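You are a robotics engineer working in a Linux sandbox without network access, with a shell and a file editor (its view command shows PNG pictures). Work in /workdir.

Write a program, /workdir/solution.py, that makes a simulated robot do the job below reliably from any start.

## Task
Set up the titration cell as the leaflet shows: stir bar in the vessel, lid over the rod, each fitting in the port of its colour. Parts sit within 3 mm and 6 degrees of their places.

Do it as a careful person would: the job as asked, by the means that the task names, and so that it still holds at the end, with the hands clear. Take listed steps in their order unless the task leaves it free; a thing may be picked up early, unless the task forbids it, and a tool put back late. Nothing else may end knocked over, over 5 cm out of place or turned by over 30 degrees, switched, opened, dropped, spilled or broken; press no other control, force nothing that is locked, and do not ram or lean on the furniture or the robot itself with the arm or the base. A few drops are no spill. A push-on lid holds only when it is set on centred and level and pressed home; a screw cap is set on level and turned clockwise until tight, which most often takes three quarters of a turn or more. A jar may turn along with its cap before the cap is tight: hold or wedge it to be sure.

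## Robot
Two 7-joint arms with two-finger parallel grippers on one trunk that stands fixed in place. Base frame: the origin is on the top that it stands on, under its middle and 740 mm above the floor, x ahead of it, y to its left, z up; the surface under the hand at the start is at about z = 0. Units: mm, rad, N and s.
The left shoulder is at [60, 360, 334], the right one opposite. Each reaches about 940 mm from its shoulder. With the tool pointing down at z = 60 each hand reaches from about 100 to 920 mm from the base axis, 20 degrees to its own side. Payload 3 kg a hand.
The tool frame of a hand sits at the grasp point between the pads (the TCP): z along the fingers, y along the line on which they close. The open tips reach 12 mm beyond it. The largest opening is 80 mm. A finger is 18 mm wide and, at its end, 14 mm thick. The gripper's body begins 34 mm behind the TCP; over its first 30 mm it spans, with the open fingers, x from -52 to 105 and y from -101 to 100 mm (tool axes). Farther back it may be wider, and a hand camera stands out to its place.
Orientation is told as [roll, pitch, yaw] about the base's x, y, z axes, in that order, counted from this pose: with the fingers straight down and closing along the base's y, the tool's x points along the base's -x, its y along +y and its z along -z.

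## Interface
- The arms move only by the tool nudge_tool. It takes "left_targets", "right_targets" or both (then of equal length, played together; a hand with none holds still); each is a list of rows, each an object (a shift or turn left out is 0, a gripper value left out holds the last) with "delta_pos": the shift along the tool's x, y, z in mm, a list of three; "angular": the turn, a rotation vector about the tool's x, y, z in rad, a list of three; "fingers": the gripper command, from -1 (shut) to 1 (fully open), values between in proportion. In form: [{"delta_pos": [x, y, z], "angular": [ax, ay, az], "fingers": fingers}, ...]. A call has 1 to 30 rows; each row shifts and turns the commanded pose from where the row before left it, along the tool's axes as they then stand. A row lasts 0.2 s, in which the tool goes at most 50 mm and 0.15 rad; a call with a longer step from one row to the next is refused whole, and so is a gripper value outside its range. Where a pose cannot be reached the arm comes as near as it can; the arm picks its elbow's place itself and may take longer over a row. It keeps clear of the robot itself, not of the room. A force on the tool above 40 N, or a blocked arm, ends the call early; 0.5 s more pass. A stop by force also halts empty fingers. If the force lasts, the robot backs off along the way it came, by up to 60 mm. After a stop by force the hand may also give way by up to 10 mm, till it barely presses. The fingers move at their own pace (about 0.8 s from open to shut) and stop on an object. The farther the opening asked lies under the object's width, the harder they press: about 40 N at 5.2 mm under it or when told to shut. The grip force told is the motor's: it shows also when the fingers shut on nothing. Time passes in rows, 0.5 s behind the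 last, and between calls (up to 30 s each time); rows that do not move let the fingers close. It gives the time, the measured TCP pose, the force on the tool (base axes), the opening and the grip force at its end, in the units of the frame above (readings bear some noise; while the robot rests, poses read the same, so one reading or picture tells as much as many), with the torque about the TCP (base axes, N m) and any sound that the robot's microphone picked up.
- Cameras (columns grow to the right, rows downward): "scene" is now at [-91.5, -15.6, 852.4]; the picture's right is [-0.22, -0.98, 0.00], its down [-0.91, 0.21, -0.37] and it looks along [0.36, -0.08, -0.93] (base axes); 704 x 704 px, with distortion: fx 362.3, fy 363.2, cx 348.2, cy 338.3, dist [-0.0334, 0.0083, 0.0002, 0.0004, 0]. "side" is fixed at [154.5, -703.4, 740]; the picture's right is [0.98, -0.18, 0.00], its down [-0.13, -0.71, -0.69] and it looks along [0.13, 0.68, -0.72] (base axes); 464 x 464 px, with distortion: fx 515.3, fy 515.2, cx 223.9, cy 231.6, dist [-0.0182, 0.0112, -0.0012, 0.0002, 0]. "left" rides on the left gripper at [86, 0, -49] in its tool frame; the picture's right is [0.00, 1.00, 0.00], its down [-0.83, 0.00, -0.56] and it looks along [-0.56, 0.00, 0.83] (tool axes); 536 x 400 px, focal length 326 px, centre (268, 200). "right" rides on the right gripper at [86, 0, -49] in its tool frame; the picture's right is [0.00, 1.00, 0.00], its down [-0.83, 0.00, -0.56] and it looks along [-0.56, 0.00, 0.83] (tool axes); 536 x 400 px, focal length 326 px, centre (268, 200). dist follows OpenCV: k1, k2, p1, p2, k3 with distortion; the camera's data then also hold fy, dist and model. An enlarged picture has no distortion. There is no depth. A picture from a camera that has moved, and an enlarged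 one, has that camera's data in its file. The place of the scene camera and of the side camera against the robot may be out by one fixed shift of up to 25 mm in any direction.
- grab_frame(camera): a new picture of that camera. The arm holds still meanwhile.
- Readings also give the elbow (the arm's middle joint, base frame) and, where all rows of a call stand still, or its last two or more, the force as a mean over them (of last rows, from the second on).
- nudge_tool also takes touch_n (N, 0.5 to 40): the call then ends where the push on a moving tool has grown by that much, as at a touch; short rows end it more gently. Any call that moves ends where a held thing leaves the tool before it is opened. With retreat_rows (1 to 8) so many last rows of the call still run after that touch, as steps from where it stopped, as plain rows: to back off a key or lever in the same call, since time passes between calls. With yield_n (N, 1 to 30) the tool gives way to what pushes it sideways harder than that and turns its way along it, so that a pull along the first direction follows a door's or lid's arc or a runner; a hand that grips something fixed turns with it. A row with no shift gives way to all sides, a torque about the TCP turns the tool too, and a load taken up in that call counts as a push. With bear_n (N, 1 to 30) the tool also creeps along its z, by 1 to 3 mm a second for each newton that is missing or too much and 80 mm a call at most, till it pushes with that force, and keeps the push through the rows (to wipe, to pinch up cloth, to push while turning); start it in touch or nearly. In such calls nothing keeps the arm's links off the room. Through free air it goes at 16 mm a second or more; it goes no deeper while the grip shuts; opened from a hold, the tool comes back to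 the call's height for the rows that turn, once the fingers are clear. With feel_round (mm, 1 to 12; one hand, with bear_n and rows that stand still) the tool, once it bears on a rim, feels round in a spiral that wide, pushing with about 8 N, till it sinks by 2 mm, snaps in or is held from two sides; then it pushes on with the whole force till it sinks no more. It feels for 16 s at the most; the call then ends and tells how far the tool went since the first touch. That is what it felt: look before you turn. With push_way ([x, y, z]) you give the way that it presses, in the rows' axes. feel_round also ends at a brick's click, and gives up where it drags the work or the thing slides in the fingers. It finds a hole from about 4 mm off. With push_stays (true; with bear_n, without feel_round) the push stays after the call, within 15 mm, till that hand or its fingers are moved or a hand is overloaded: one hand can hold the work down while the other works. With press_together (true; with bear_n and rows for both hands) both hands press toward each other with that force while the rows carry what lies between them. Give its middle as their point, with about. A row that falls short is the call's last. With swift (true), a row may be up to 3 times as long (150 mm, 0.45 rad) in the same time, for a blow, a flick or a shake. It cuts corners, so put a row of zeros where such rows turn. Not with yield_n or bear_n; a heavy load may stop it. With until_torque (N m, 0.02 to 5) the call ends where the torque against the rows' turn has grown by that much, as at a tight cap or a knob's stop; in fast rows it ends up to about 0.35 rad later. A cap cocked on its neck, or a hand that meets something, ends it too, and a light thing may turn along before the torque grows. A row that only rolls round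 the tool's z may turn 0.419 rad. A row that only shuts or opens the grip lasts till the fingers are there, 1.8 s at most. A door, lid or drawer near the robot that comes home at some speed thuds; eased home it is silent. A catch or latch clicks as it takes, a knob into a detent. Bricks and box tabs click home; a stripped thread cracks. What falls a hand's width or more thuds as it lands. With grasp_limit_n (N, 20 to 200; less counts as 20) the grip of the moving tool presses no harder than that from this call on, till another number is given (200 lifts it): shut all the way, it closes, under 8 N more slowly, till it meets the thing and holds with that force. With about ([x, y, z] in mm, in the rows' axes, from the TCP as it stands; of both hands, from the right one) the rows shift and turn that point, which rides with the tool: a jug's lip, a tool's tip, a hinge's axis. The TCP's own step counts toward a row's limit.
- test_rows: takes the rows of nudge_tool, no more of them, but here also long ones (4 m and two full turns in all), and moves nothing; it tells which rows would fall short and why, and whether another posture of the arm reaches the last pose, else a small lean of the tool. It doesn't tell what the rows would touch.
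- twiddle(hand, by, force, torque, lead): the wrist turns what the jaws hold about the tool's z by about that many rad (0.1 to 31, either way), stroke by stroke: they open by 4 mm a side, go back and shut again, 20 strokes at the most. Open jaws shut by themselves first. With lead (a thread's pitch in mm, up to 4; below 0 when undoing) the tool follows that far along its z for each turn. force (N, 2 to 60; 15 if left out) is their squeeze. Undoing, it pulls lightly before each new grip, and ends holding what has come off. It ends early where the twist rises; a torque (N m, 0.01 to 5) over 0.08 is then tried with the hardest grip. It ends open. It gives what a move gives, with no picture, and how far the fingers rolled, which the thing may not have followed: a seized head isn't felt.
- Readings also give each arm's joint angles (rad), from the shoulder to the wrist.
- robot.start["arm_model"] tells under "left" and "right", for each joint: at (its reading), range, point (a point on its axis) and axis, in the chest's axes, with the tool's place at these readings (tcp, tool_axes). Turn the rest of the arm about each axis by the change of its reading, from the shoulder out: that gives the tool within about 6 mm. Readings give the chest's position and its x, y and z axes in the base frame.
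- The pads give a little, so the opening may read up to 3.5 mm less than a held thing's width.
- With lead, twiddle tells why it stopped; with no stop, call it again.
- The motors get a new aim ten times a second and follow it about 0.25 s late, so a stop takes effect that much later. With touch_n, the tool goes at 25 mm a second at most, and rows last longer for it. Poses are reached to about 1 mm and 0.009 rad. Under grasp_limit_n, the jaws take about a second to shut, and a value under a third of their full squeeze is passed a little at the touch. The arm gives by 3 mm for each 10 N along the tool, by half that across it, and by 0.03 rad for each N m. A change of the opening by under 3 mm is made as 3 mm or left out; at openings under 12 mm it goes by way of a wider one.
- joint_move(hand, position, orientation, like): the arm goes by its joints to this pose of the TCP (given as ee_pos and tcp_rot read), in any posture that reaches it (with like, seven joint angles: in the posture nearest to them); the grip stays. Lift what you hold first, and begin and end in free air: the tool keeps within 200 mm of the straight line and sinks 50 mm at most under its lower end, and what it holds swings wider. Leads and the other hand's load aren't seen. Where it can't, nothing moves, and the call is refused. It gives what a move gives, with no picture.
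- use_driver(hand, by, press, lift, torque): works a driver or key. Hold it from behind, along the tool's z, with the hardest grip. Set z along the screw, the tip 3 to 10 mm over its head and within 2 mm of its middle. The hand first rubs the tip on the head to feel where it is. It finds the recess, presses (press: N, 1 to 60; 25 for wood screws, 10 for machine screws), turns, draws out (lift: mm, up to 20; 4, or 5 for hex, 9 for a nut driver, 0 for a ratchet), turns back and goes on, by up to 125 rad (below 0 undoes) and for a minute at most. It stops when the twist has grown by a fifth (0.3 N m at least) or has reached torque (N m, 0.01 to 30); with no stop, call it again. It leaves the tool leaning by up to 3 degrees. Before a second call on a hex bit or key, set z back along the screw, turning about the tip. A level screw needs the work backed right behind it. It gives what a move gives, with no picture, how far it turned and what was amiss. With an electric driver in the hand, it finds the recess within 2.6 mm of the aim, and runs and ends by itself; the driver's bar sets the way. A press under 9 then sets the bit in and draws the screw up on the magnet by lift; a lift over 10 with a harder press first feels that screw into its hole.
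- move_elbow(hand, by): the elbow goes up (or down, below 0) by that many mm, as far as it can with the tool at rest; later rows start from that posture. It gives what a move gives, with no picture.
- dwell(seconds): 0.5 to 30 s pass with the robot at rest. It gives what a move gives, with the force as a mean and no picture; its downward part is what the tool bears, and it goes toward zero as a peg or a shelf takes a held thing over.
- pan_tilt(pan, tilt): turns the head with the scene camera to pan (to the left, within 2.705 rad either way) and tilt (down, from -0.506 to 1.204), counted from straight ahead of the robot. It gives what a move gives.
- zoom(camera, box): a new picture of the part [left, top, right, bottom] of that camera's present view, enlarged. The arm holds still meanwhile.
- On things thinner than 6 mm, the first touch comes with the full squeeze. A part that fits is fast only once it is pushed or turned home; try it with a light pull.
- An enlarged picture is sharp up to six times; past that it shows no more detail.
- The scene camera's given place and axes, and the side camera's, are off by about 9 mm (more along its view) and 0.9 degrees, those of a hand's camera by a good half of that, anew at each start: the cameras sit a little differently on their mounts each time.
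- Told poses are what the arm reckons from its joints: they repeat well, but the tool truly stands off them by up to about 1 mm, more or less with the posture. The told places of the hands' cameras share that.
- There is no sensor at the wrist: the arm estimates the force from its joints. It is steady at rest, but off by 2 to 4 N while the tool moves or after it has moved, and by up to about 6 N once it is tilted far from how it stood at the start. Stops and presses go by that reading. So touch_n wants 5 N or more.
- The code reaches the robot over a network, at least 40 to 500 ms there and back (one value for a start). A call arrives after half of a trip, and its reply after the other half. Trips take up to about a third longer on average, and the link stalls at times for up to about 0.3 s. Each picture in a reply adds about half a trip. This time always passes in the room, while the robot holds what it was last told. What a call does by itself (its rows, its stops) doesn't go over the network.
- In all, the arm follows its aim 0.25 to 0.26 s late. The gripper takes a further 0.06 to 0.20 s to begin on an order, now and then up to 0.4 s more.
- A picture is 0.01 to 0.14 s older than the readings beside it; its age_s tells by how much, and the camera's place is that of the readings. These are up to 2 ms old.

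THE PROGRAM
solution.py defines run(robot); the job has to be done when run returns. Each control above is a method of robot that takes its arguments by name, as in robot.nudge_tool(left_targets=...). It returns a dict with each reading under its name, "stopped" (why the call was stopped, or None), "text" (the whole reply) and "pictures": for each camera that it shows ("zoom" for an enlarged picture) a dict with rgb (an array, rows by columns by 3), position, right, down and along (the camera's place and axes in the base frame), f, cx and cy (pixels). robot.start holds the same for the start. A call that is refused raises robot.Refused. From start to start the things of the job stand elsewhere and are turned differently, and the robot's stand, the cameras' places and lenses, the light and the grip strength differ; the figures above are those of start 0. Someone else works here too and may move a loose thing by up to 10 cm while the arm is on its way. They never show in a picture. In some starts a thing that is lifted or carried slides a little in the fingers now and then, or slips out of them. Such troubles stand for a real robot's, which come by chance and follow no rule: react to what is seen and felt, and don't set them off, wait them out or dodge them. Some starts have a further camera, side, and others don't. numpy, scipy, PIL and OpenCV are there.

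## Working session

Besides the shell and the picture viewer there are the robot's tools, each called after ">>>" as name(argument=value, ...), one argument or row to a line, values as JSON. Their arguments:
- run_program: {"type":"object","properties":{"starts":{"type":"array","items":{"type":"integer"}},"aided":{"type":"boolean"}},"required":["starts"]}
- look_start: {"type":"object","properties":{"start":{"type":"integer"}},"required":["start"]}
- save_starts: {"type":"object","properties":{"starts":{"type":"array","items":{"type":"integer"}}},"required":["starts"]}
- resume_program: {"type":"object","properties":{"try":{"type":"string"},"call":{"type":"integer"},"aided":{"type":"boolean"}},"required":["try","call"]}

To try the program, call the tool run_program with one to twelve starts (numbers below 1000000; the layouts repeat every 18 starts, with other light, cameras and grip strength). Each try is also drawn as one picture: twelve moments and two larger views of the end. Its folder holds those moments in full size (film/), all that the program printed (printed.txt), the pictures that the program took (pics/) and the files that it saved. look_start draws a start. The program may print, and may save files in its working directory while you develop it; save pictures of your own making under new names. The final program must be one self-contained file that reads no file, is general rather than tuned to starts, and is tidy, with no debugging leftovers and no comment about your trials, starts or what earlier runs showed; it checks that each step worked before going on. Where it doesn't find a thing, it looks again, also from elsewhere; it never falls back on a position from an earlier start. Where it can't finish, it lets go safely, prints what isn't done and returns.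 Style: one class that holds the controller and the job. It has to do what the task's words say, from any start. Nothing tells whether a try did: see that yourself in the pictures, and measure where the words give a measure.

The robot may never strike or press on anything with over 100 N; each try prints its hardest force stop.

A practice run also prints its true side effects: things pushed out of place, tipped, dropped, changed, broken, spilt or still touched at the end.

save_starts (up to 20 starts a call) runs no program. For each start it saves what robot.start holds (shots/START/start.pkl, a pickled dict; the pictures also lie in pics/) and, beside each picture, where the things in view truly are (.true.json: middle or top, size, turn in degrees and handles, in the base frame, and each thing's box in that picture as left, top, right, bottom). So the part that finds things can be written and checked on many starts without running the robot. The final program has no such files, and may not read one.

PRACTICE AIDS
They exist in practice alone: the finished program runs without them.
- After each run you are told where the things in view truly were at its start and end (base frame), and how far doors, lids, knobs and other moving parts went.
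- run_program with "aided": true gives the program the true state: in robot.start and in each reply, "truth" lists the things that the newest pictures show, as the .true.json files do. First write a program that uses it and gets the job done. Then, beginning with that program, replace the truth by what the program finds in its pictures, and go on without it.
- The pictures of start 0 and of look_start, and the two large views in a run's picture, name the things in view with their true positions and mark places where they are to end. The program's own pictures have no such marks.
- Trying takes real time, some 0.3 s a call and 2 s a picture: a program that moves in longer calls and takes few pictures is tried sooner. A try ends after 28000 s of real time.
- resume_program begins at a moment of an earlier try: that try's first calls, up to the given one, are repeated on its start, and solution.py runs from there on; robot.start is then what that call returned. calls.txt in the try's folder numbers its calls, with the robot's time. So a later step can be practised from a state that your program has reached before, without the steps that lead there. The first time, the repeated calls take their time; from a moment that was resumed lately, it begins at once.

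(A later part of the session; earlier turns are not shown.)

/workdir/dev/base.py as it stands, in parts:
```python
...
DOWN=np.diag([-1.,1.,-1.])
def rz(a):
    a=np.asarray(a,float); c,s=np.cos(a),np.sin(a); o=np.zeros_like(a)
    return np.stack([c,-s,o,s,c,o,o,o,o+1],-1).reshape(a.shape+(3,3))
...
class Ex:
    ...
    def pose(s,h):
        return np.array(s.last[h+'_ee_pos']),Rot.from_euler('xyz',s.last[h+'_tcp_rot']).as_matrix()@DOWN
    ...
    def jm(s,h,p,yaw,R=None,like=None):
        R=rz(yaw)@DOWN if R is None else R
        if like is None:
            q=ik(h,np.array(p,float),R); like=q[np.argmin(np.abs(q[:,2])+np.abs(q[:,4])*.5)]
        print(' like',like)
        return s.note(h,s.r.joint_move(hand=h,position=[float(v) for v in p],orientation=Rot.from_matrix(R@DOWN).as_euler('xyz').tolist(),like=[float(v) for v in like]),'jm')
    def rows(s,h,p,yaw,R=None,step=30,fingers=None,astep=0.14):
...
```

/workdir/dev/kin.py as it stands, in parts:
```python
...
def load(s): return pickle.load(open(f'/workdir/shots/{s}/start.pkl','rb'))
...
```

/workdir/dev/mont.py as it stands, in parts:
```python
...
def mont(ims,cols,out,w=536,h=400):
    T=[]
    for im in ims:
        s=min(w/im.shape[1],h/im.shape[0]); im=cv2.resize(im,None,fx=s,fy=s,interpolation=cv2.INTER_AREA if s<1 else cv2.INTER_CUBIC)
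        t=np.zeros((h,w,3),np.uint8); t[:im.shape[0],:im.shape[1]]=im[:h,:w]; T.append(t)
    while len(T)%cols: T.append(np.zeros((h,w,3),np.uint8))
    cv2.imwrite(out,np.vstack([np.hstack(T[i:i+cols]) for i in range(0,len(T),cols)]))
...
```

View /workdir/v/b.png

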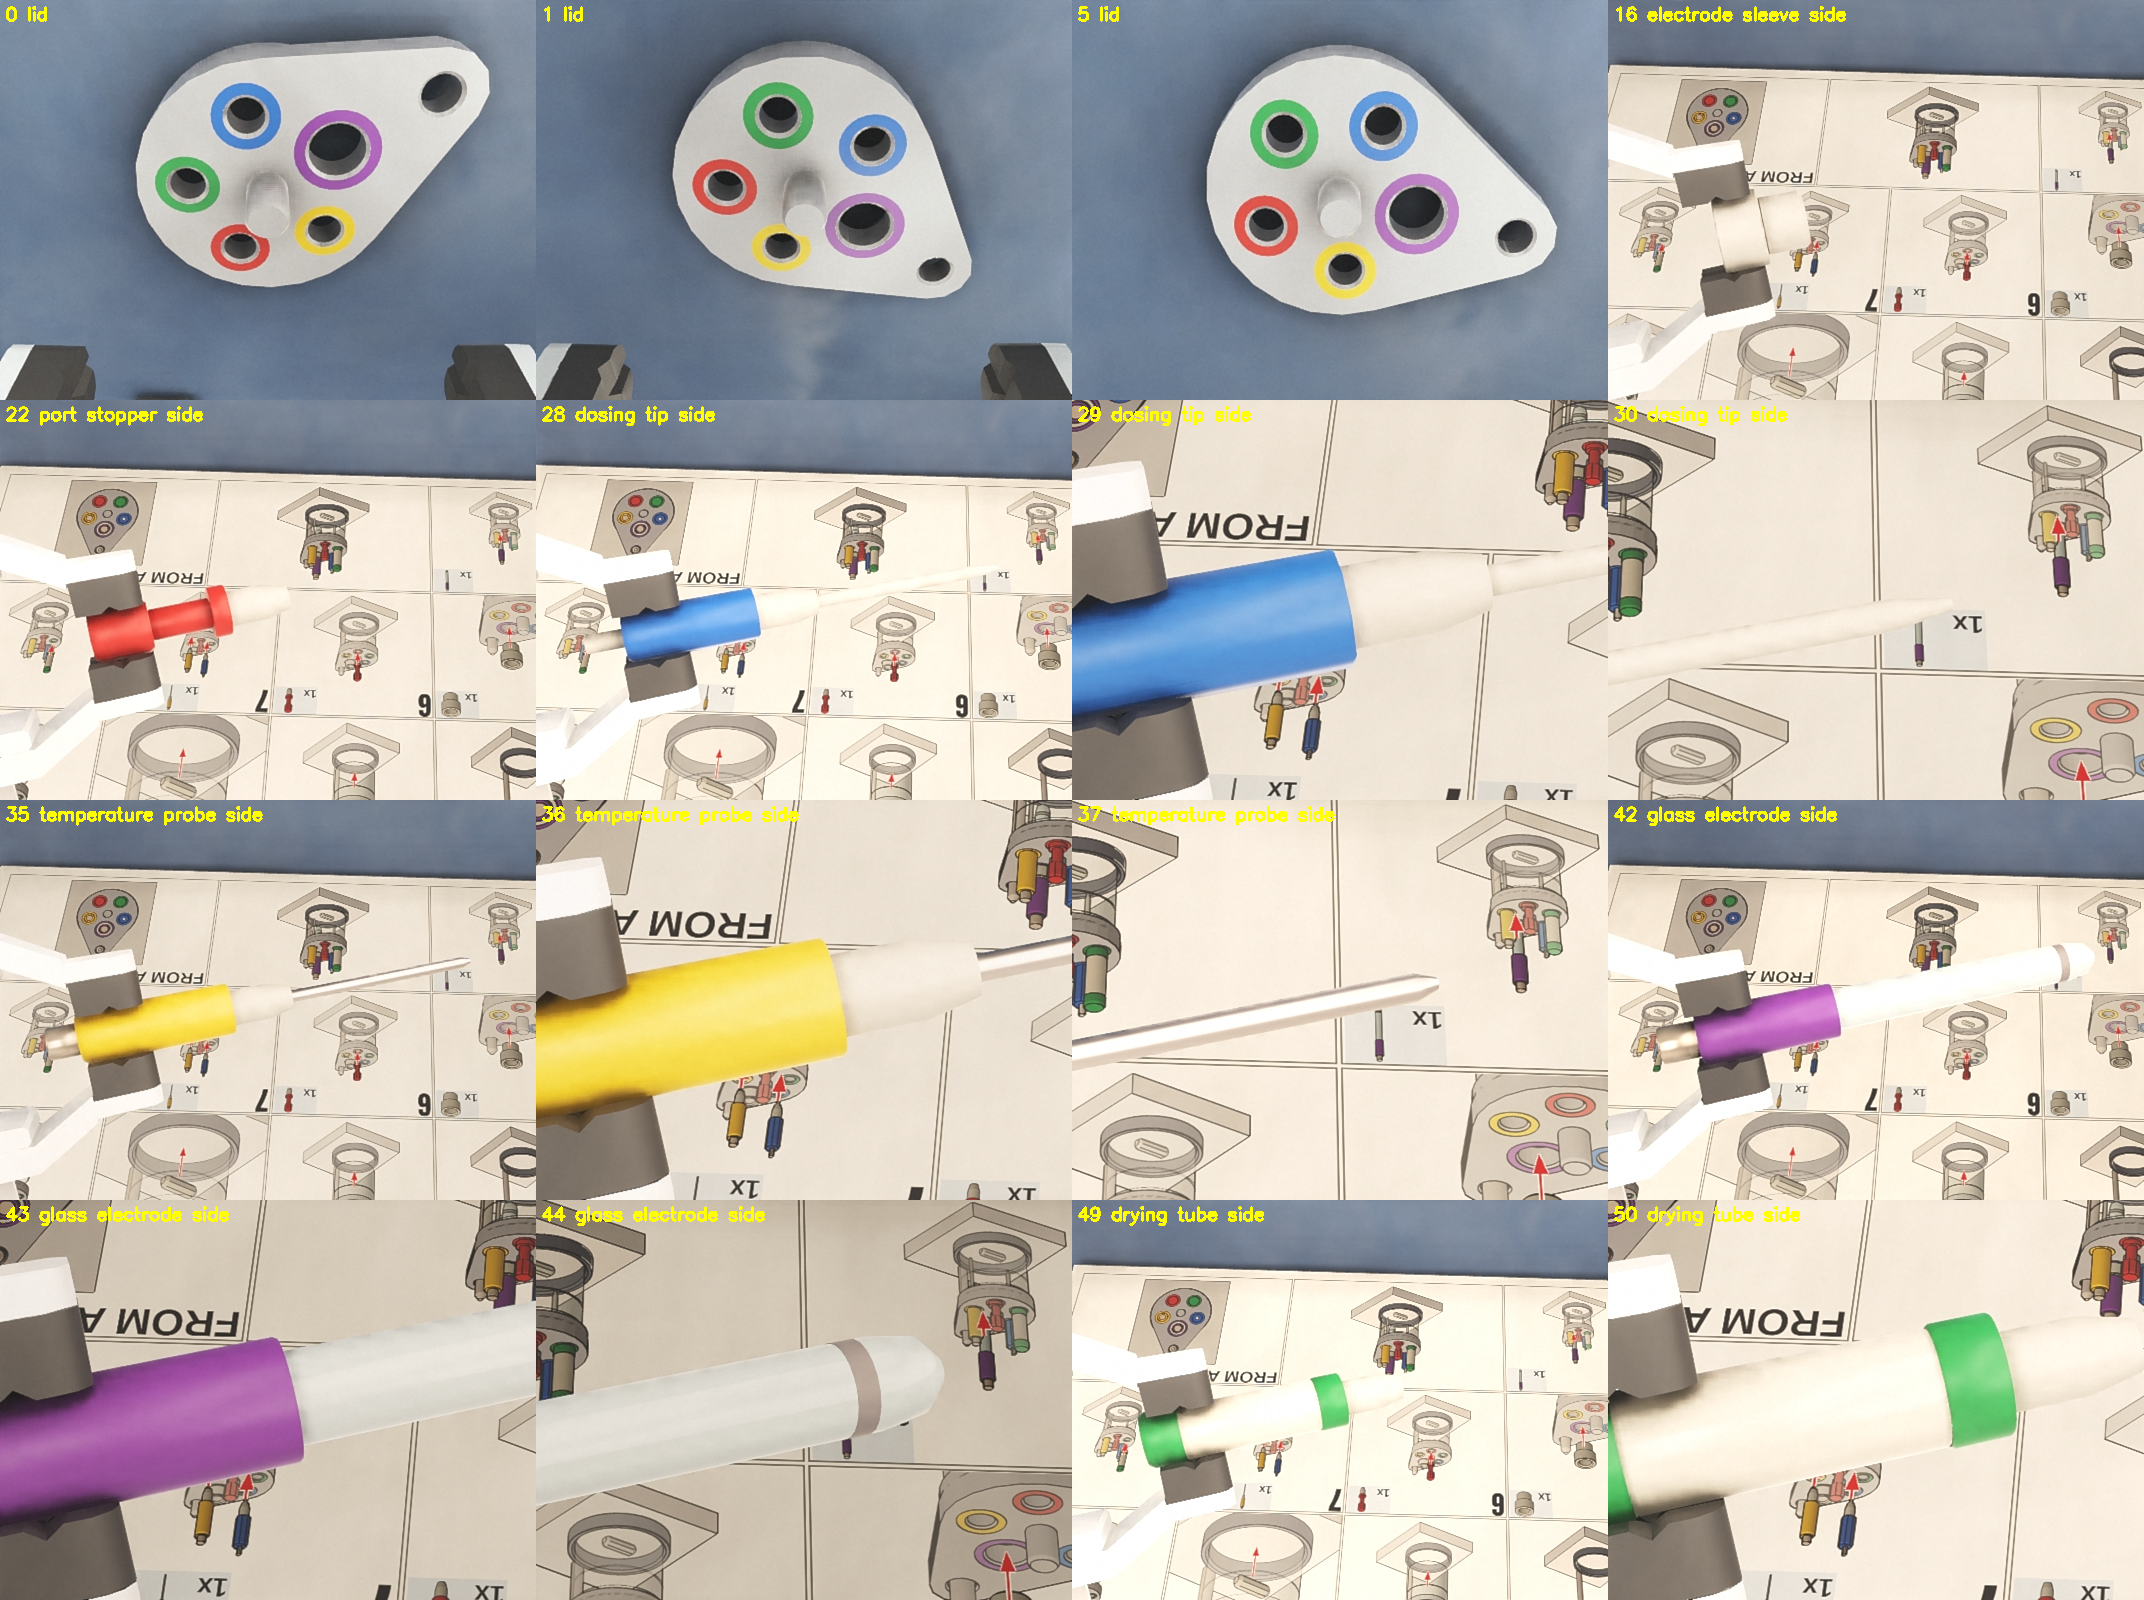

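View /workdir/v/a.png

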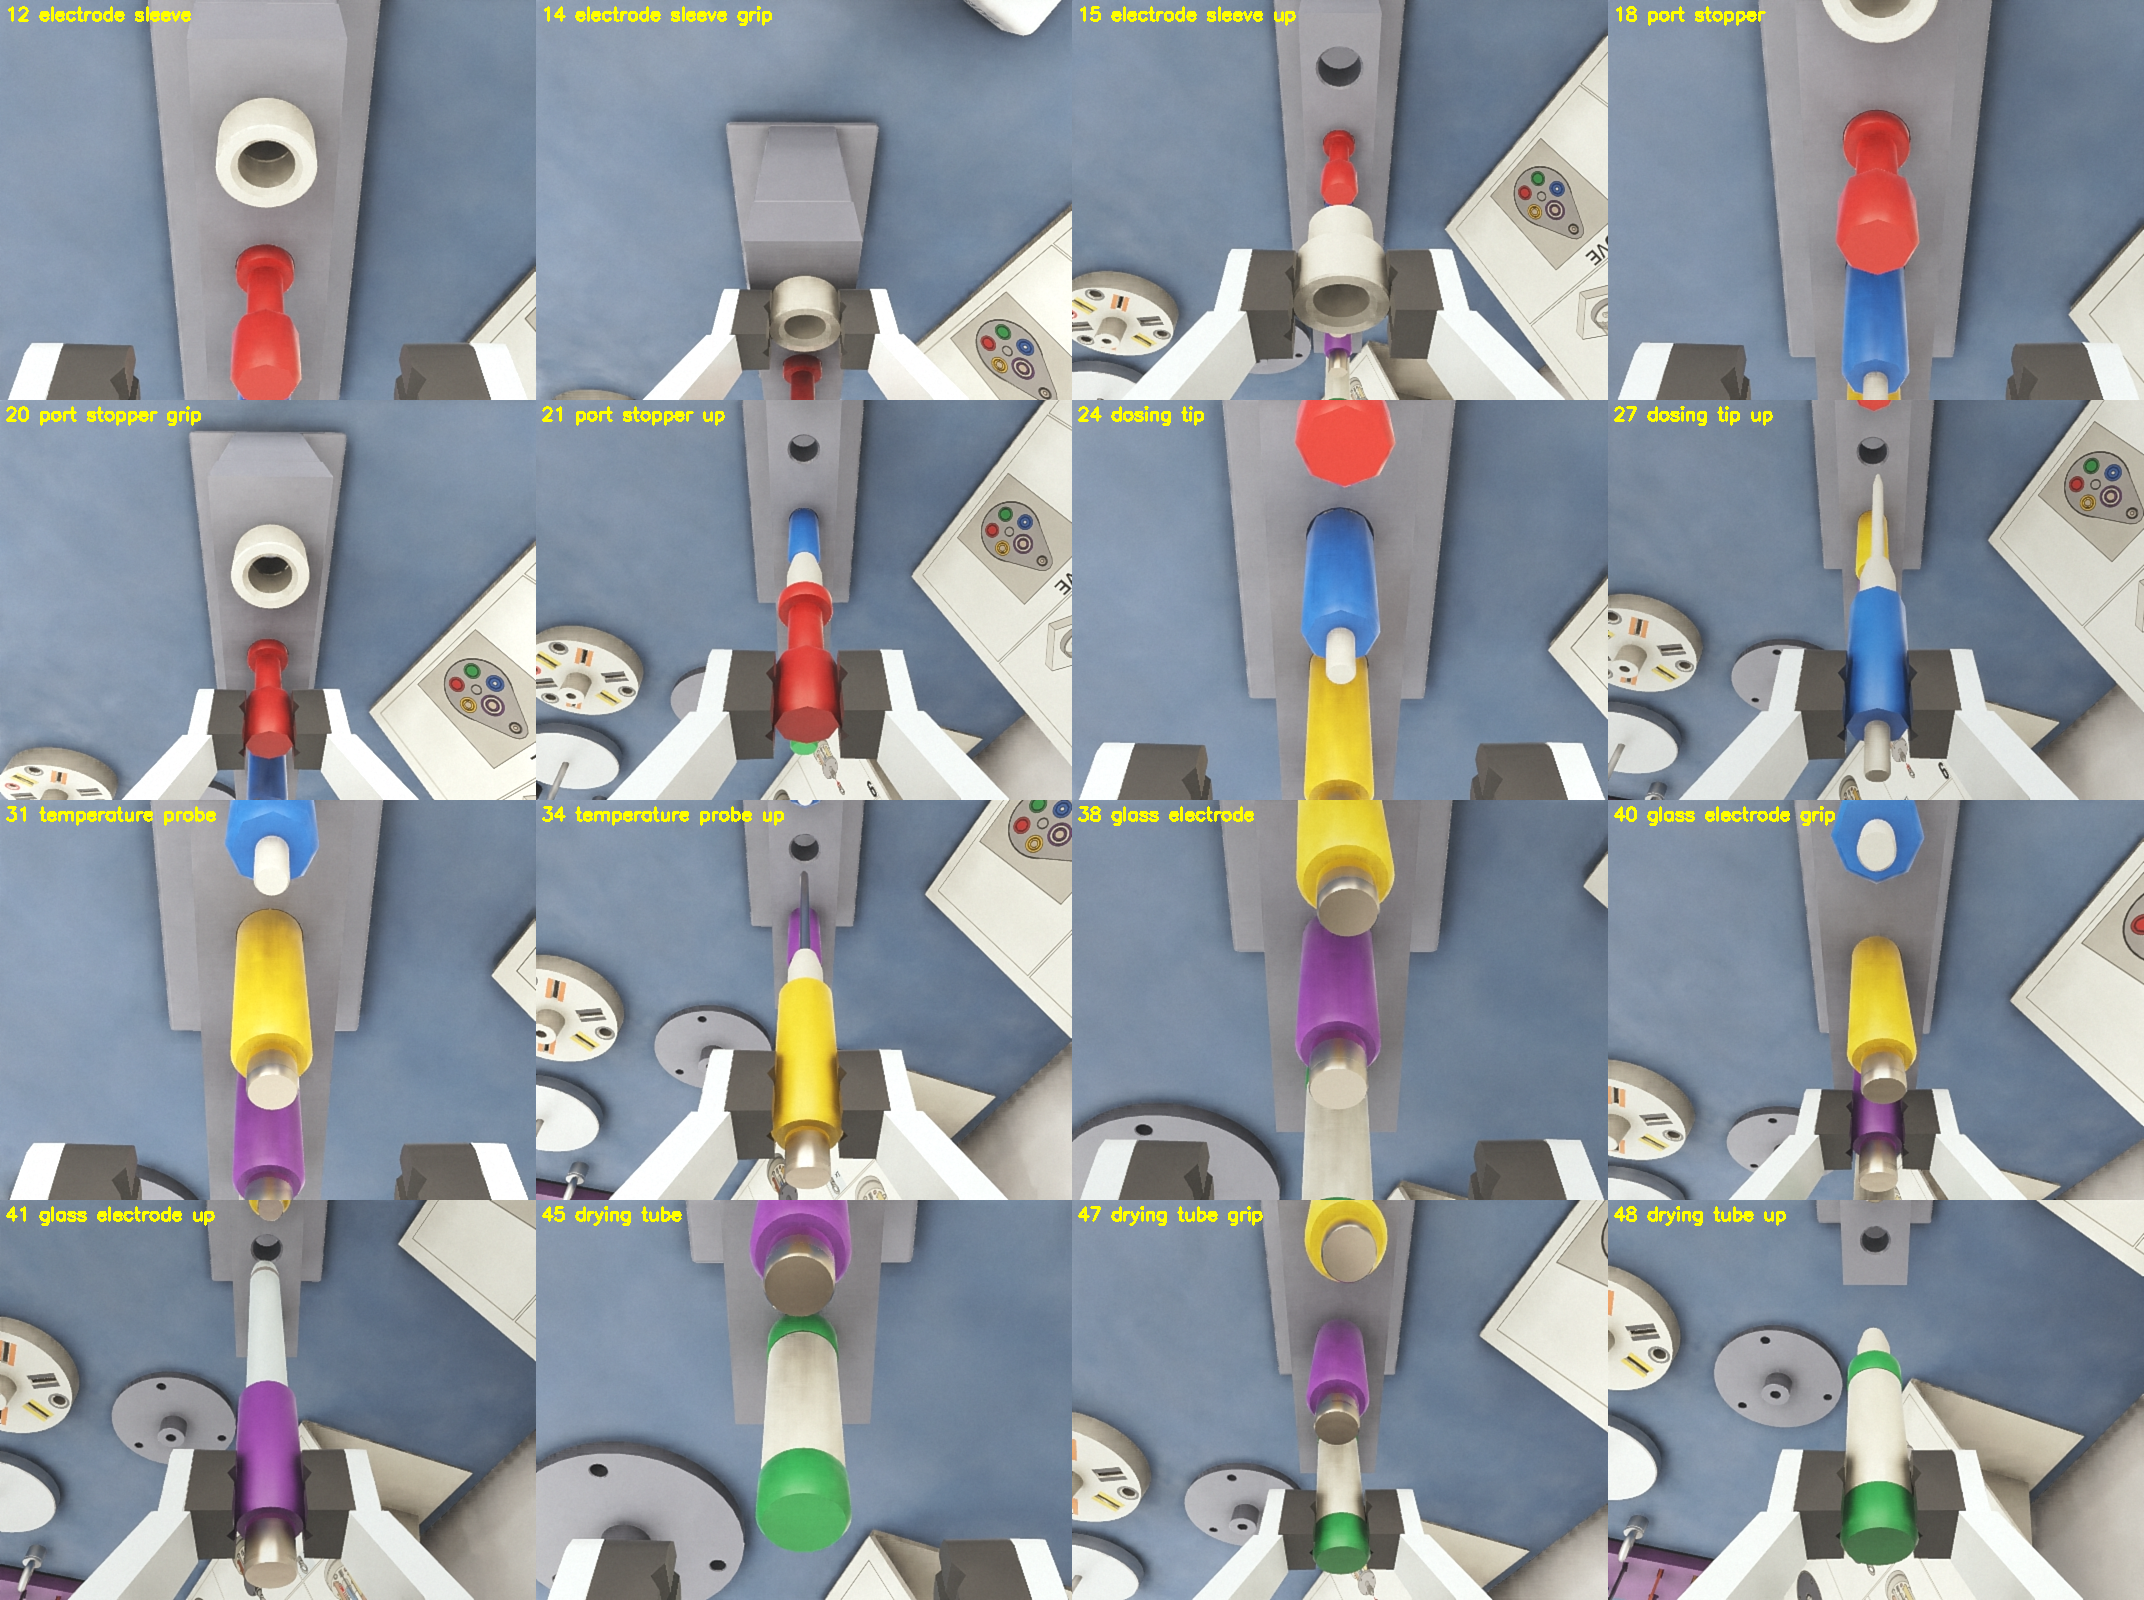

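```bash
cd /workdir; cat > dev/e3.py <<'E'
def run(robot):
    e=Ex(robot); L='left'; Rr='right'
    def probe(h,pts):
        p0,R0=e.pose(h); rows=[]; y0=Rot.from_matrix(R0@DOWN).as_euler('xyz')[2]
        for p,yaw in pts:
            rows.append({'delta_pos':(R0.T@(np.array(p)-p0)).tolist(),'angular':[0,0,0]}); p0=np.array(p,float)
            if abs(yaw-y0)>1e-3: rows.append({'angular':[0,0,-(yaw-y0)]}); R0=rz(yaw)@DOWN; y0=yaw
        t=robot.test_rows(**{h+'_targets':rows})['text']
        print(h,pts[-2],pts[-1],len(rows),t)
    e.jm(L,[500,400,450],0)
    e.jm(Rr,[350,0,300],0)
    for z in (20,70,150):
        for yaw in (0,1.57,3.14,4.4):
            probe(Rr,[([300,0,300],yaw),([200,100,z],yaw),([60,360,z],yaw)])
            probe(Rr,[([300,0,300],yaw),([300,330,z],yaw),([60,330,z],yaw)])
    for z in (20,70,150,300):
        for yaw in (0,1.57,3.14):
            probe(Rr,[([300,0,300],yaw),([300,0,z],yaw),([0,0,z],yaw)])
    e.jm(Rr,[400,-400,450],0)
    e.jm(L,[450,360,300],0)
    for z in (20,70,150):
        for yaw in (0,1.57,-1.57,-3.14):
            probe(L,[([400,360,300],yaw),([400,360,z],yaw),([60,360,z],yaw)])
    for yaw in (0,1.57,-1.57,-3.14):
        for p in ([133,490,35],[190,405,35],[166,515,80]):
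            probe(L,[([400,360,300],yaw),(p,yaw)])
E
cat dev/base.py dev/e3.py > solution.py
```

```text
(no output)
```

>>> run_program(
  starts=[4],
)

```text
start 4: the program ran to its end; ended at 13 s after 64 calls; force stops 0; side effects: none; picture: runs/007_start4/film.png
truly, at the start (base frame, mm): cell stand middle [408.0, 224.0, 70.0], turned 58.0 degrees; titration vessel middle [166.0, 515.0, 43.0], turned 152.0 degrees; long stir bar middle [158.0, 675.0, 5.0], turned -1.0 degrees; cell lid middle [324.0, 493.0, 19.0], turned -138.0 degrees; electrode sleeve middle [236.0, 327.0, 98.0], turned -91.0 degrees; glass electrode middle [232.0, 167.0, 79.0], turned -91.0 degrees; dosing tip middle [234.0, 247.0, 81.0], turned -91.0 degrees; temperature probe middle [233.0, 207.0, 83.0], turned -91.0 degrees; drying tube middle [232.0, 127.0, 117.0], turned -91.0 degrees; port stopper middle [235.0, 287.0, 107.0], turned -91.0 degrees; fitting holder middle [234.0, 227.0, 49.0], turned -91.0 degrees; leaflet middle [619.0, 394.0, 133.0], turned -91.0 degrees
truly, at the end (base frame, mm): cell stand middle [408.0, 224.0, 70.0], turned 58.0 degrees; titration vessel middle [166.0, 515.0, 43.0], turned 152.0 degrees; long stir bar middle [158.0, 675.0, 5.0], turned -1.0 degrees; cell lid middle [324.0, 493.0, 19.0], turned -138.0 degrees; electrode sleeve middle [236.0, 327.0, 98.0], turned -91.0 degrees; glass electrode middle [232.0, 167.0, 79.0], turned -91.0 degrees; dosing tip middle [234.0, 247.0, 81.0], turned -91.0 degrees; temperature probe middle [233.0, 207.0, 83.0], turned -91.0 degrees; drying tube middle [232.0, 127.0, 117.0], turned -91.0 degrees; port stopper middle [235.0, 287.0, 107.0], turned -91.0 degrees; leaflet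 middle [619.0, 394.0, 133.0], turned -91.0 degrees; fitting holder middle [234.0, 227.0, 49.0], turned -91.0 degrees; brass coupon middle [411.0, -475.0, 39.0], turned -90.0 degrees; copper coupon middle [369.0, -475.0, 39.0], turned -90.0 degrees; steel coupon middle [453.0, -475.0, 39.0], turned -90.0 degrees; steel coupon middle [327.0, -475.0, 39.0], turned -90.0 degrees
190, 405, 35], 0) 3 left hand would fall short: row 3 (row 3: the arm would meet the robot's body; short by 212.0 mm and 0.0 rad; no clear posture reaches the last pose from here)
left ([400, 360, 300], 0) ([166, 515, 80], 0) 3 left hand would fall short: row 3 (row 3: joint 2, 4 at its end (1 is at the shoulder); short by 191.0 mm and 0.0 rad; another posture of the arm reaches the last pose)
left ([400, 360, 300], 1.57) ([133, 490, 35], 1.57) 3 left hand would fall short: row 3 (row 3: the arm would meet the robot's body; short by 269.0 mm and 0.0 rad; no clear posture reaches the last pose from here; it does with the tool turned by [-0.367, 0.367, 0.0] rad about the base axes)
left ([400, 360, 300], 1.57) ([190, 405, 35], 1.57) 3 left hand would fall short: row 3 (row 3: the arm would meet the robot's body; short by 212.0 mm and 0.0 rad; no clear posture reaches the last pose from here)
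left ([400, 360, 300], 1.57) ([166, 515, 80], 1.57) 3 left hand would fall short: row 3 (row 3: joint 2, 4 at its end (1 is at the shoulder); short by 191.0 mm and 0.0 rad; another posture of the arm reaches the last pose)
left ([400, 360, 300], -1.57) ([133, 490, 35], -1.57) 3 left hand would fall short: row 3 (row 3: the arm would meet the robot's body; short by 261.0 mm and 0.0 rad; another posture of the arm reaches the last pose)
left ([400, 360, 300], -1.57) ([190, 405, 35], -1.57) 3 left hand would fall short: row 3 (row 3: the arm would meet the robot's body; short by 209.0 mm and 0.0 rad; no clear posture reaches the last pose from here)
left ([400, 360, 300], -1.57) ([166, 515, 80], -1.57) 3 left hand would fall short: row 3 (row 3: the arm would meet the robot's body; short by 209.0 mm and 0.0 rad; another posture of the arm reaches the last pose)
left ([400, 360, 300], -3.14) ([133, 490, 35], -3.14) 3 left hand would fall short: row 3 (row 3: the arm would meet the robot's body; short by 261.0 mm and 0.0 rad; no clear posture reaches the last pose from here)
left ([400, 360, 300], -3.14) ([190, 405, 35], -3.14) 3 left hand would fall short: row 3 (row 3: the arm would meet the robot's body; short by 209.0 mm and 0.0 rad; no clear posture reaches the last pose from here; it does with the tool turned by [-0.367, 0.367, 0.0] rad about the base axes)
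left ([400, 360, 300], -3.14) ([166, 515, 80], -3.14) 3 left hand would fall short: row 3 (row 3: the arm would meet the robot's body; short by 209.0 mm and 0.0 rad; another posture of the arm reaches the last pose)
```

```bash
cd /workdir; d=$(ls -d runs/* | tail -1); echo $d; sed -e 's/hand would fall short//; s/the arm would //; s/reaches the last pose//; s/from here//; s/row [0-9] (//' $d/printed.txt
```

```text
runs/007_start4
 like [-0.081 -0.375 -0.008  2.161 -0.003  1.356 -0.088]
jm t 1.9 [500.2, 399.8, 449.8] [-0.001, 0.002, 0.002] F [0.5, -0.5, 1.2] open 79.9 0.0 q [-0.073, -0.374, -0.016, 2.161, -0.003, 1.358, -0.084] 
 like [ 0.99  -0.218 -0.095  2.4   -0.025  0.958  0.912]
jm t 4.1 [349.9, 0.2, 300.3] [0.0, 0.0, -0.003] F [-0.6, 0.7, 2.3] open 79.9 0.0 q [0.937, -0.216, -0.044, 2.4, -0.01, 0.958, 0.904] 
right ([200, 100, 20], 0) ([60, 360, 20], 0) 4 right : row 4: meet the robot's body; short by 195.0 mm and 0.0 rad; no clear posture  )
right ([300, 330, 20], 0) ([60, 330, 20], 0) 4 right : row 4: meet the robot's body; short by 212.0 mm and 0.0 rad; no clear posture  )
right ([200, 100, 20], 1.57) ([60, 360, 20], 1.57) 4 right : row 4: meet the robot's body; short by 158.0 mm and 0.0 rad; no clear posture  )
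right ([300, 330, 20], 1.57) ([60, 330, 20], 1.57) 4 right : row 4: meet the robot's body; short by 204.0 mm and 0.0 rad; no clear posture  )
right ([200, 100, 20], 3.14) ([60, 360, 20], 3.14) 4 right : row 4: meet the robot's body; short by 197.0 mm and 0.0 rad; no clear posture  )
right ([300, 330, 20], 3.14) ([60, 330, 20], 3.14) 4 right : row 4: meet the robot's body; short by 156.0 mm and 0.0 rad; no clear posture  )
right ([200, 100, 20], 4.4) ([60, 360, 20], 4.4) 4 right : row 4: meet the robot's body; short by 178.0 mm and 0.0 rad; no clear posture  )
right ([300, 330, 20], 4.4) ([60, 330, 20], 4.4) 4 right : row 4: meet the robot's body; short by 204.0 mm and 0.0 rad; no clear posture  )
right ([200, 100, 70], 0) ([60, 360, 70], 0) 4 right : row 4: meet the robot's body; short by 195.0 mm and 0.0 rad; no clear posture  )
right ([300, 330, 70], 0) ([60, 330, 70], 0) 4 right : row 4: meet the robot's body; short by 212.0 mm and 0.0 rad; no clear posture  )
right ([200, 100, 70], 1.57) ([60, 360, 70], 1.57) 4 right : row 4: meet the other arm; short by 174.0 mm and 0.0 rad; no clear posture  )
right ([300, 330, 70], 1.57) ([60, 330, 70], 1.57) 4 right : row 4: meet the other arm; short by 216.0 mm and 0.0 rad; no clear posture  )
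right ([200, 100, 70], 3.14) ([60, 360, 70], 3.14) 4 right : row 4: meet the robot's body; short by 197.0 mm and 0.0 rad; no clear posture  )
right ([300, 330, 70], 3.14) ([60, 330, 70], 3.14) 4 right : row 4: meet the other arm; short by 156.0 mm and 0.0 rad; no clear posture  )
right ([200, 100, 70], 4.4) ([60, 360, 70], 4.4) 4 right : row 4: meet the other arm; short by 174.0 mm and 0.0 rad; no clear posture  )
right ([300, 330, 70], 4.4) ([60, 330, 70], 4.4) 4 right : row 4: meet the robot's body; short by 204.0 mm and 0.0 rad; no clear posture  )
right ([200, 100, 150], 0) ([60, 360, 150], 0) 4 right : row 4: meet the other arm; short by 181.0 mm and 0.0 rad; no clear posture  )
right ([300, 330, 150], 0) ([60, 330, 150], 0) 4 right : row 4: meet the other arm; short by 192.0 mm and 0.0 rad; no clear posture  )
right ([200, 100, 150], 1.57) ([60, 360, 150], 1.57) 4 right : row 4: meet the other arm; short by 181.0 mm and 0.0 rad; no clear posture  )
right ([300, 330, 150], 1.57) ([60, 330, 150], 1.57) 4 right : row 4: meet the other arm; short by 192.0 mm and 0.0 rad; no clear posture  )
right ([200, 100, 150], 3.14) ([60, 360, 150], 3.14) 4 right : row 4: meet the other arm; short by 181.0 mm and 0.0 rad; no clear posture  )
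right ([300, 330, 150], 3.14) ([60, 330, 150], 3.14) 4 right : row 4: meet the other arm; short by 192.0 mm and 0.0 rad; no clear posture  )
right ([200, 100, 150], 4.4) ([60, 360, 150], 4.4) 4 right : row 4: meet the other arm; short by 181.0 mm and 0.0 rad; no clear posture  )
right ([300, 330, 150], 4.4) ([60, 330, 150], 4.4) 4 right : row 4: meet the other arm; short by 204.0 mm and 0.0 rad; no clear posture  )
right ([300, 0, 20], 0) ([0, 0, 20], 0) 4 right : row 4: meet the robot's body; short by 144.0 mm and 0.0 rad; no clear posture  )
right ([300, 0, 20], 1.57) ([0, 0, 20], 1.57) 4 right : row 4: meet the robot's body; short by 137.0 mm and 0.0 rad; no clear posture  )
right ([300, 0, 20], 3.14) ([0, 0, 20], 3.14) 4 right : row 4: meet the robot's body; short by 86.0 mm and 0.0 rad; no clear posture  )
right ([300, 0, 70], 0) ([0, 0, 70], 0) 4 right : row 4: meet the robot's body; short by 120.0 mm and 0.0 rad; no clear posture  )
right ([300, 0, 70], 1.57) ([0, 0, 70], 1.57) 4 right : row 4: meet the robot's body; short by 118.0 mm and 0.0 rad; no clear posture  )
right ([300, 0, 70], 3.14) ([0, 0, 70], 3.14) 4 right : row 4: meet the robot's body; short by 68.0 mm and 0.0 rad; no clear posture  )
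right ([300, 0, 150], 0) ([0, 0, 150], 0) 4 right : row 4: meet the robot's body; short by 103.0 mm and 0.0 rad; no clear posture  )
right ([300, 0, 150], 1.57) ([0, 0, 150], 1.57) 4 right : row 4: meet the robot's body; short by 100.0 mm and 0.0 rad; no clear posture  )
right ([300, 0, 150], 3.14) ([0, 0, 150], 3.14) 4 right : row 4: meet the robot's body; short by 51.0 mm and 0.0 rad; no clear posture  )
right ([300, 0, 300], 0) ([0, 0, 300], 0) 4 right : row 4: meet the robot's body; short by 70.0 mm and 0.0 rad; no clear posture  ; it does with the tool turned by [0.524, 0.0, 0.0] rad about the base axes)
right ([300, 0, 300], 1.57) ([0, 0, 300], 1.57) 4 right : row 4: meet the robot's body; short by 67.0 mm and 0.0 rad; no clear posture  )
right ([300, 0, 300], 3.14) ([0, 0, 300], 3.14) 4 right : row 4: meet the robot's body; short by 17.0 mm and 0.0 rad; no clear posture  ; it does with the tool turned by [-0.367, 0.367, 0.0] rad about the base axes)
 like [-0.139 -0.69   0.016  2.404  0.01   1.427 -0.128]
jm t 9.4 [399.9, -400.6, 450.4] [0.003, 0.0, 0.0] F [-0.5, 1.5, 0.9] open 79.9 0.0 q [-0.131, -0.689, 0.009, 2.403, 0.009, 1.428, -0.126] 
 like [-0.02  -0.446  0.019  2.614  0.01   0.974 -0.008]
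jm t 10.9 [450.0, 359.9, 299.9] [-0.001, -0.002, 0.004] F [0.6, 0.5, 1.4] open 79.9 0.1 q [-0.037, -0.447, 0.035, 2.616, 0.021, 0.972, -0.014] 
left ([400, 360, 20], 0) ([60, 360, 20], 0) 4 left : row 4: meet the robot's body; short by 213.0 mm and 0.0 rad; no clear posture  )
left ([400, 360, 20], 1.57) ([60, 360, 20], 1.57) 4 left : row 4: meet the robot's body; short by 203.0 mm and 0.0 rad; no clear posture  )
left ([400, 360, 20], -1.57) ([60, 360, 20], -1.57) 4 left : row 4: joint 4, 6 at its end (1 is at the shoulder); short by 212.0 mm and 0.0 rad; no clear posture  )
left ([400, 360, 20], -3.14) ([60, 360, 20], -3.14) 4 left : row 4: meet the robot's body; short by 156.0 mm and 0.0 rad; no clear posture  )
left ([400, 360, 70], 0) ([60, 360, 70], 0) 4 left : row 4: joint 4 at its end (1 is at the shoulder); short by 245.0 mm and 0.0 rad; no clear posture  )
left ([400, 360, 70], 1.57) ([60, 360, 70], 1.57) 4 left : row 4: joint 4 at its end (1 is at the shoulder); short by 245.0 mm and 0.0 rad; no clear posture  )
left ([400, 360, 70], -1.57) ([60, 360, 70], -1.57) 4 left : row 4: joint 4 at its end (1 is at the shoulder); short by 245.0 mm and 0.0 rad; no clear posture  )
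left ([400, 360, 70], -3.14) ([60, 360, 70], -3.14) 4 left : row 4: joint 4, 7 at its end (1 is at the shoulder); short by 279.0 mm and 0.0 rad; no clear posture  )
left ([400, 360, 150], 0) ([60, 360, 150], 0) 4 left : row 4: joint 4 at its end (1 is at the shoulder); short by 266.0 mm and 0.0 rad; no clear posture  )
left ([400, 360, 150], 1.57) ([60, 360, 150], 1.57) 4 left : row 4: joint 4 at its end (1 is at the shoulder); short by 266.0 mm and 0.0 rad; no clear posture  )
left ([400, 360, 150], -1.57) ([60, 360, 150], -1.57) 4 left : row 4: meet the robot's body; short by 276.0 mm and 0.0 rad; no clear posture  )
left ([400, 360, 150], -3.14) ([60, 360, 150], -3.14) 4 left : row 4: meet the robot's body; short by 276.0 mm and 0.0 rad; no clear posture  )
left ([400, 360, 300], 0) ([133, 490, 35], 0) 3 left : row 3: meet the robot's body; short by 261.0 mm and 0.0 rad; no clear posture  )
left ([400, 360, 300], 0) ([190, 405, 35], 0) 3 left : row 3: meet the robot's body; short by 212.0 mm and 0.0 rad; no clear posture  )
left ([400, 360, 300], 0) ([166, 515, 80], 0) 3 left : row 3: joint 2, 4 at its end (1 is at the shoulder); short by 191.0 mm and 0.0 rad; another posture of the arm )
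left ([400, 360, 300], 1.57) ([133, 490, 35], 1.57) 3 left : row 3: meet the robot's body; short by 269.0 mm and 0.0 rad; no clear posture  ; it does with the tool turned by [-0.367, 0.367, 0.0] rad about the base axes)
left ([400, 360, 300], 1.57) ([190, 405, 35], 1.57) 3 left : row 3: meet the robot's body; short by 212.0 mm and 0.0 rad; no clear posture  )
left ([400, 360, 300], 1.57) ([166, 515, 80], 1.57) 3 left : row 3: joint 2, 4 at its end (1 is at the shoulder); short by 191.0 mm and 0.0 rad; another posture of the arm )
left ([400, 360, 300], -1.57) ([133, 490, 35], -1.57) 3 left : row 3: meet the robot's body; short by 261.0 mm and 0.0 rad; another posture of the arm )
left ([400, 360, 300], -1.57) ([190, 405, 35], -1.57) 3 left : row 3: meet the robot's body; short by 209.0 mm and 0.0 rad; no clear posture  )
left ([400, 360, 300], -1.57) ([166, 515, 80], -1.57) 3 left : row 3: meet the robot's body; short by 209.0 mm and 0.0 rad; another posture of the arm )
left ([400, 360, 300], -3.14) ([133, 490, 35], -3.14) 3 left : row 3: meet the robot's body; short by 261.0 mm and 0.0 rad; no clear posture  )
left ([400, 360, 300], -3.14) ([190, 405, 35], -3.14) 3 left : row 3: meet the robot's body; short by 209.0 mm and 0.0 rad; no clear posture  ; it does with the tool turned by [-0.367, 0.367, 0.0] rad about the base axes)
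left ([400, 360, 300], -3.14) ([166, 515, 80], -3.14) 3 left : row 3: meet the robot's body; short by 209.0 mm and 0.0 rad; another posture of the arm )
```

```bash
cd /workdir; cat > dev/geo.py <<'E'
import numpy as np, pickle, cv2
from scipy.spatial.transform import Rotation as Rot
from scipy.optimize import least_squares
from scipy.ndimage import map_coordinates, gaussian_filter1d
from base import rz
CH=dict(lum=[1/3]*3,white=[1,0,0],red=[1,-.5,-.5],green=[-.5,1,-.5],yellow=[.5,.5,-1],blue=[-1,0,1],purple=[.5,-1,.5])
def cam(pic,g,h):
    A=np.array([pic['right'],pic['down'],pic['along']]); A=Rot.from_matrix(A).as_matrix()
    c=pic['position']+A.T@[g[h+'tx'],g[h+'ty'],g[h+'tz']]
    return c,Rot.from_rotvec(np.array([g[h+'rx'],g[h+'ry'],g[h+'rz']])/1000).as_matrix()@A
def proj(pic,g,h,P):
    c,A=cam(pic,g,h); v=(P-c)@A.T
    return v[...,:2]/v[...,2:]*pic['f']*g.get('fs',1)+[pic['cx']+g.get('du',0),pic['cy']+g.get('du',0)]
def arc(c,r,z,a0,a1,n=40):
    a=np.linspace(a0,a1,n); return np.stack([c[0]+r*np.cos(a),c[1]+r*np.sin(a),z+0*a],1)
def line(a,b,n=20): return np.linspace(a,b,n)
def fit(views,model,g,free,reaches=(14,8,4,3,3),show=None,verbose=True):
    for reach in reaches:
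        obs=[]
        for v in views:
            pic,h=v['pic'],v['cam'][0]; c0=cam(pic,g,h)[0]; o=[]
            for name,P,ch,sg in model(g,c0,v):
                uv=proj(pic,g,h,P); t=np.gradient(uv,axis=0); t/=np.linalg.norm(t,axis=1)[:,None]; n=np.stack([t[:,1],-t[:,0]],1)
                s=np.arange(-reach-2,reach+2.01,.5); F=pic['rgb']@np.array(CH[ch],float)
                pr=np.mean([map_coordinates(F,(uv[:,None]+k*t[:,None]+s[None,:,None]*n[:,None])[...,::-1].transpose(2,0,1),order=1,cval=np.nan) for k in(-1,0,1)],0)
                d=gaussian_filter1d(pr,1.5,axis=1,order=1)*sg; d=np.nan_to_num(d,nan=-1)
                i=np.argmax(d[:,4:-4],1)+4; r=np.arange(len(i)); a,b,c=d[r,i-1],d[r,i],d[r,i+1]
                off=s[i]+.25*(a-c)/np.minimum(a-2*b+c,-1e-6); ok=(b>1.5)&(b>=a)&(b>=c)
                o.append((uv+off[:,None]*n,n,ok,name))
            obs.append((c0,o))
        def res(x,split=False):
            gg={**g,**dict(zip(free,x))}; out=[]
            for v,(c0,o) in zip(views,obs):
                for (name,P,_,_),(e,n,ok,_) in zip(model(gg,c0,v),o):
                    out.append((name,(((proj(v['pic'],gg,v['cam'][0],P)-e)*n).sum(1))[ok]))
            return out if split else np.concatenate([r for _,r in out]+[(x-x0)*1e-2])
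        x0=np.array([g[k] for k in free],float)
        sol=least_squares(res,x0,loss='cauchy',f_scale=max(reach/4,.5),x_scale='jac'); g.update(zip(free,sol.x))
    if verbose:
        print({k:round(float(g[k]),3) for k in free}); D={}
        for n,r in res(sol.x,True): D.setdefault(n,[]).extend(r)
        print({n:(len(r),round(float(np.median(r)),2),round(float(np.median(np.abs(r))),2)) for n,r in D.items() if len(r)})
    if show:
        ims=[]
        for v,(c0,o) in zip(views,obs):
            im=cv2.resize(v['pic']['rgb'][...,::-1],None,fx=2,fy=2,interpolation=cv2.INTER_CUBIC)
            for name,P,_,_ in model(g,c0,v):
                for u in proj(v['pic'],g,v['cam'][0],P): cv2.circle(im,tuple(int(k) for k in np.round(u*2+.5)),1,(0,0,255),-1)
            ims.append(im)
        from mont import mont
        mont(ims[:4],2,show,1072,800)
    return g
def zero(h): return {h+k:0. for k in('tx','ty','tz','rx','ry','rz')}
E
cat > dev/g1.py <<'E'
from geo import *
L=pickle.load(open('../runs/006_start7/log.pkl','rb'))
g=zero('r'); g.update(du=-.5,fs=1,x=310+15*np.sin(np.radians(44)),y=272-15*np.cos(np.radians(44)),yaw=44.,z=20.)
ports=dict(purple=(0,21,13),blue=(-24,7,9.5),green=(-15,-20,9.5),red=(15,-20,9.5),yellow=(24,7,9.5))
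for k,(a,b,r) in ports.items(): g.update({k+'x':a,k+'y':b,k+'r':r,k+'i':r-3})
g.update(hx=0,hy=56,hr=5.5)
def lid(g,c,v):
    R=rz(np.radians(g['yaw'])); o=np.array([g['x'],g['y'],0]); out=[]
    for k in ports:
        p=o+R@[g[k+'x'],g[k+'y'],0]
        out.append((k,arc(p,g[k+'r'],g['z'],0,6.2),k,-1))
        if g.get('inner'): out.append((k+'i',arc(p,g[k+'i'],g['z'],0,6.2),k,1))
    if g.get('inner'):
        p=o+R@[g['hx'],g['hy'],0]; out.append(('hole',arc(p,g['hr'],g['z'],0,6.2),'lum',1))
    return out
V=L[:6]
# direction of the normal
def flip(m): return lambda g,c,v:[(n,P[::-1],ch,s) for n,P,ch,s in m(g,c,v)]
HE=list(zero('r'))
fit(V,flip(lid),g,['x','y','yaw']+HE,reaches=(30,20,14),show='../v/a.png')
PP=[k+s for k in ports for s in 'xyr' if k+s not in('purplex','purpley')]
fit(V,flip(lid),g,['x','y','yaw']+HE+PP,show='../v/a.png')
g['inner']=1
fit(V,flip(lid),g,['x','y','yaw']+HE+PP+[k+'i' for k in ports]+['hx','hy','hr'],show='../v/a.png')
pickle.dump(g,open('g1.pkl','wb'))
E
cd dev; python3 g1.py
```

```text
{'x': 321.33, 'y': 262.531, 'yaw': 43.521, 'rtx': -0.118, 'rty': 5.603, 'rtz': -5.897, 'rrx': -10.318, 'rry': -1.69, 'rrz': -2.811}
{'purple': (225, 0.57, 5.36), 'blue': (240, -0.87, 1.44), 'green': (240, -1.06, 1.43), 'red': (240, -0.95, 1.44), 'yellow': (240, -0.74, 1.35)}
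{'x': 318.823, 'y': 265.018, 'yaw': 43.754, 'rtx': -0.464, 'rty': 5.293, 'rtz': -9.603, 'rrx': -5.831, 'rry': -4.199, 'rrz': 2.267, 'purpler': 13.19, 'bluex': -23.855, 'bluey': 3.628, 'bluer': 10.094, 'greenx': -14.677, 'greeny': -24.427, 'greenr': 10.089, 'redx': 14.853, 'redy': -24.369, 'redr': 10.116, 'yellowx': 23.931, 'yellowy': 3.7, 'yellowr': 10.1}
{'purple': (227, -0.01, 0.12), 'blue': (234, -0.0, 0.19), 'green': (240, -0.02, 0.2), 'red': (235, 0.01, 0.13), 'yellow': (235, 0.01, 0.13)}
{'x': 318.818, 'y': 265.077, 'yaw': 43.843, 'rtx': -0.452, 'rty': 5.234, 'rtz': -9.944, 'rrx': -5.313, 'rry': -4.112, 'rrz': 2.216, 'purpler': 13.22, 'bluex': -23.939, 'bluey': 3.628, 'bluer': 10.116, 'greenx': -14.783, 'greeny': -24.499, 'greenr': 10.112, 'redx': 14.814, 'redy': -24.495, 'redr': 10.14, 'yellowx': 23.957, 'yellowy': 3.629, 'yellowr': 10.123, 'purplei': 9.866, 'bluei': 6.745, 'greeni': 6.766, 'redi': 6.743, 'yellowi': 6.734, 'hx': -0.365, 'hy': 53.59, 'hr': 5.54}
{'purple': (227, -0.0, 0.13), 'purplei': (227, -0.01, 0.15), 'blue': (234, 0.01, 0.19), 'bluei': (239, 0.02, 0.19), 'green': (240, -0.0, 0.21), 'greeni': (240, -0.01, 0.19), 'red': (235, -0.0, 0.17), 'redi': (240, 0.0, 0.15), 'yellow': (235, 0.01, 0.15), 'yellowi': (240, -0.02, 0.14), 'hole': (239, 0.04, 0.57)}
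```

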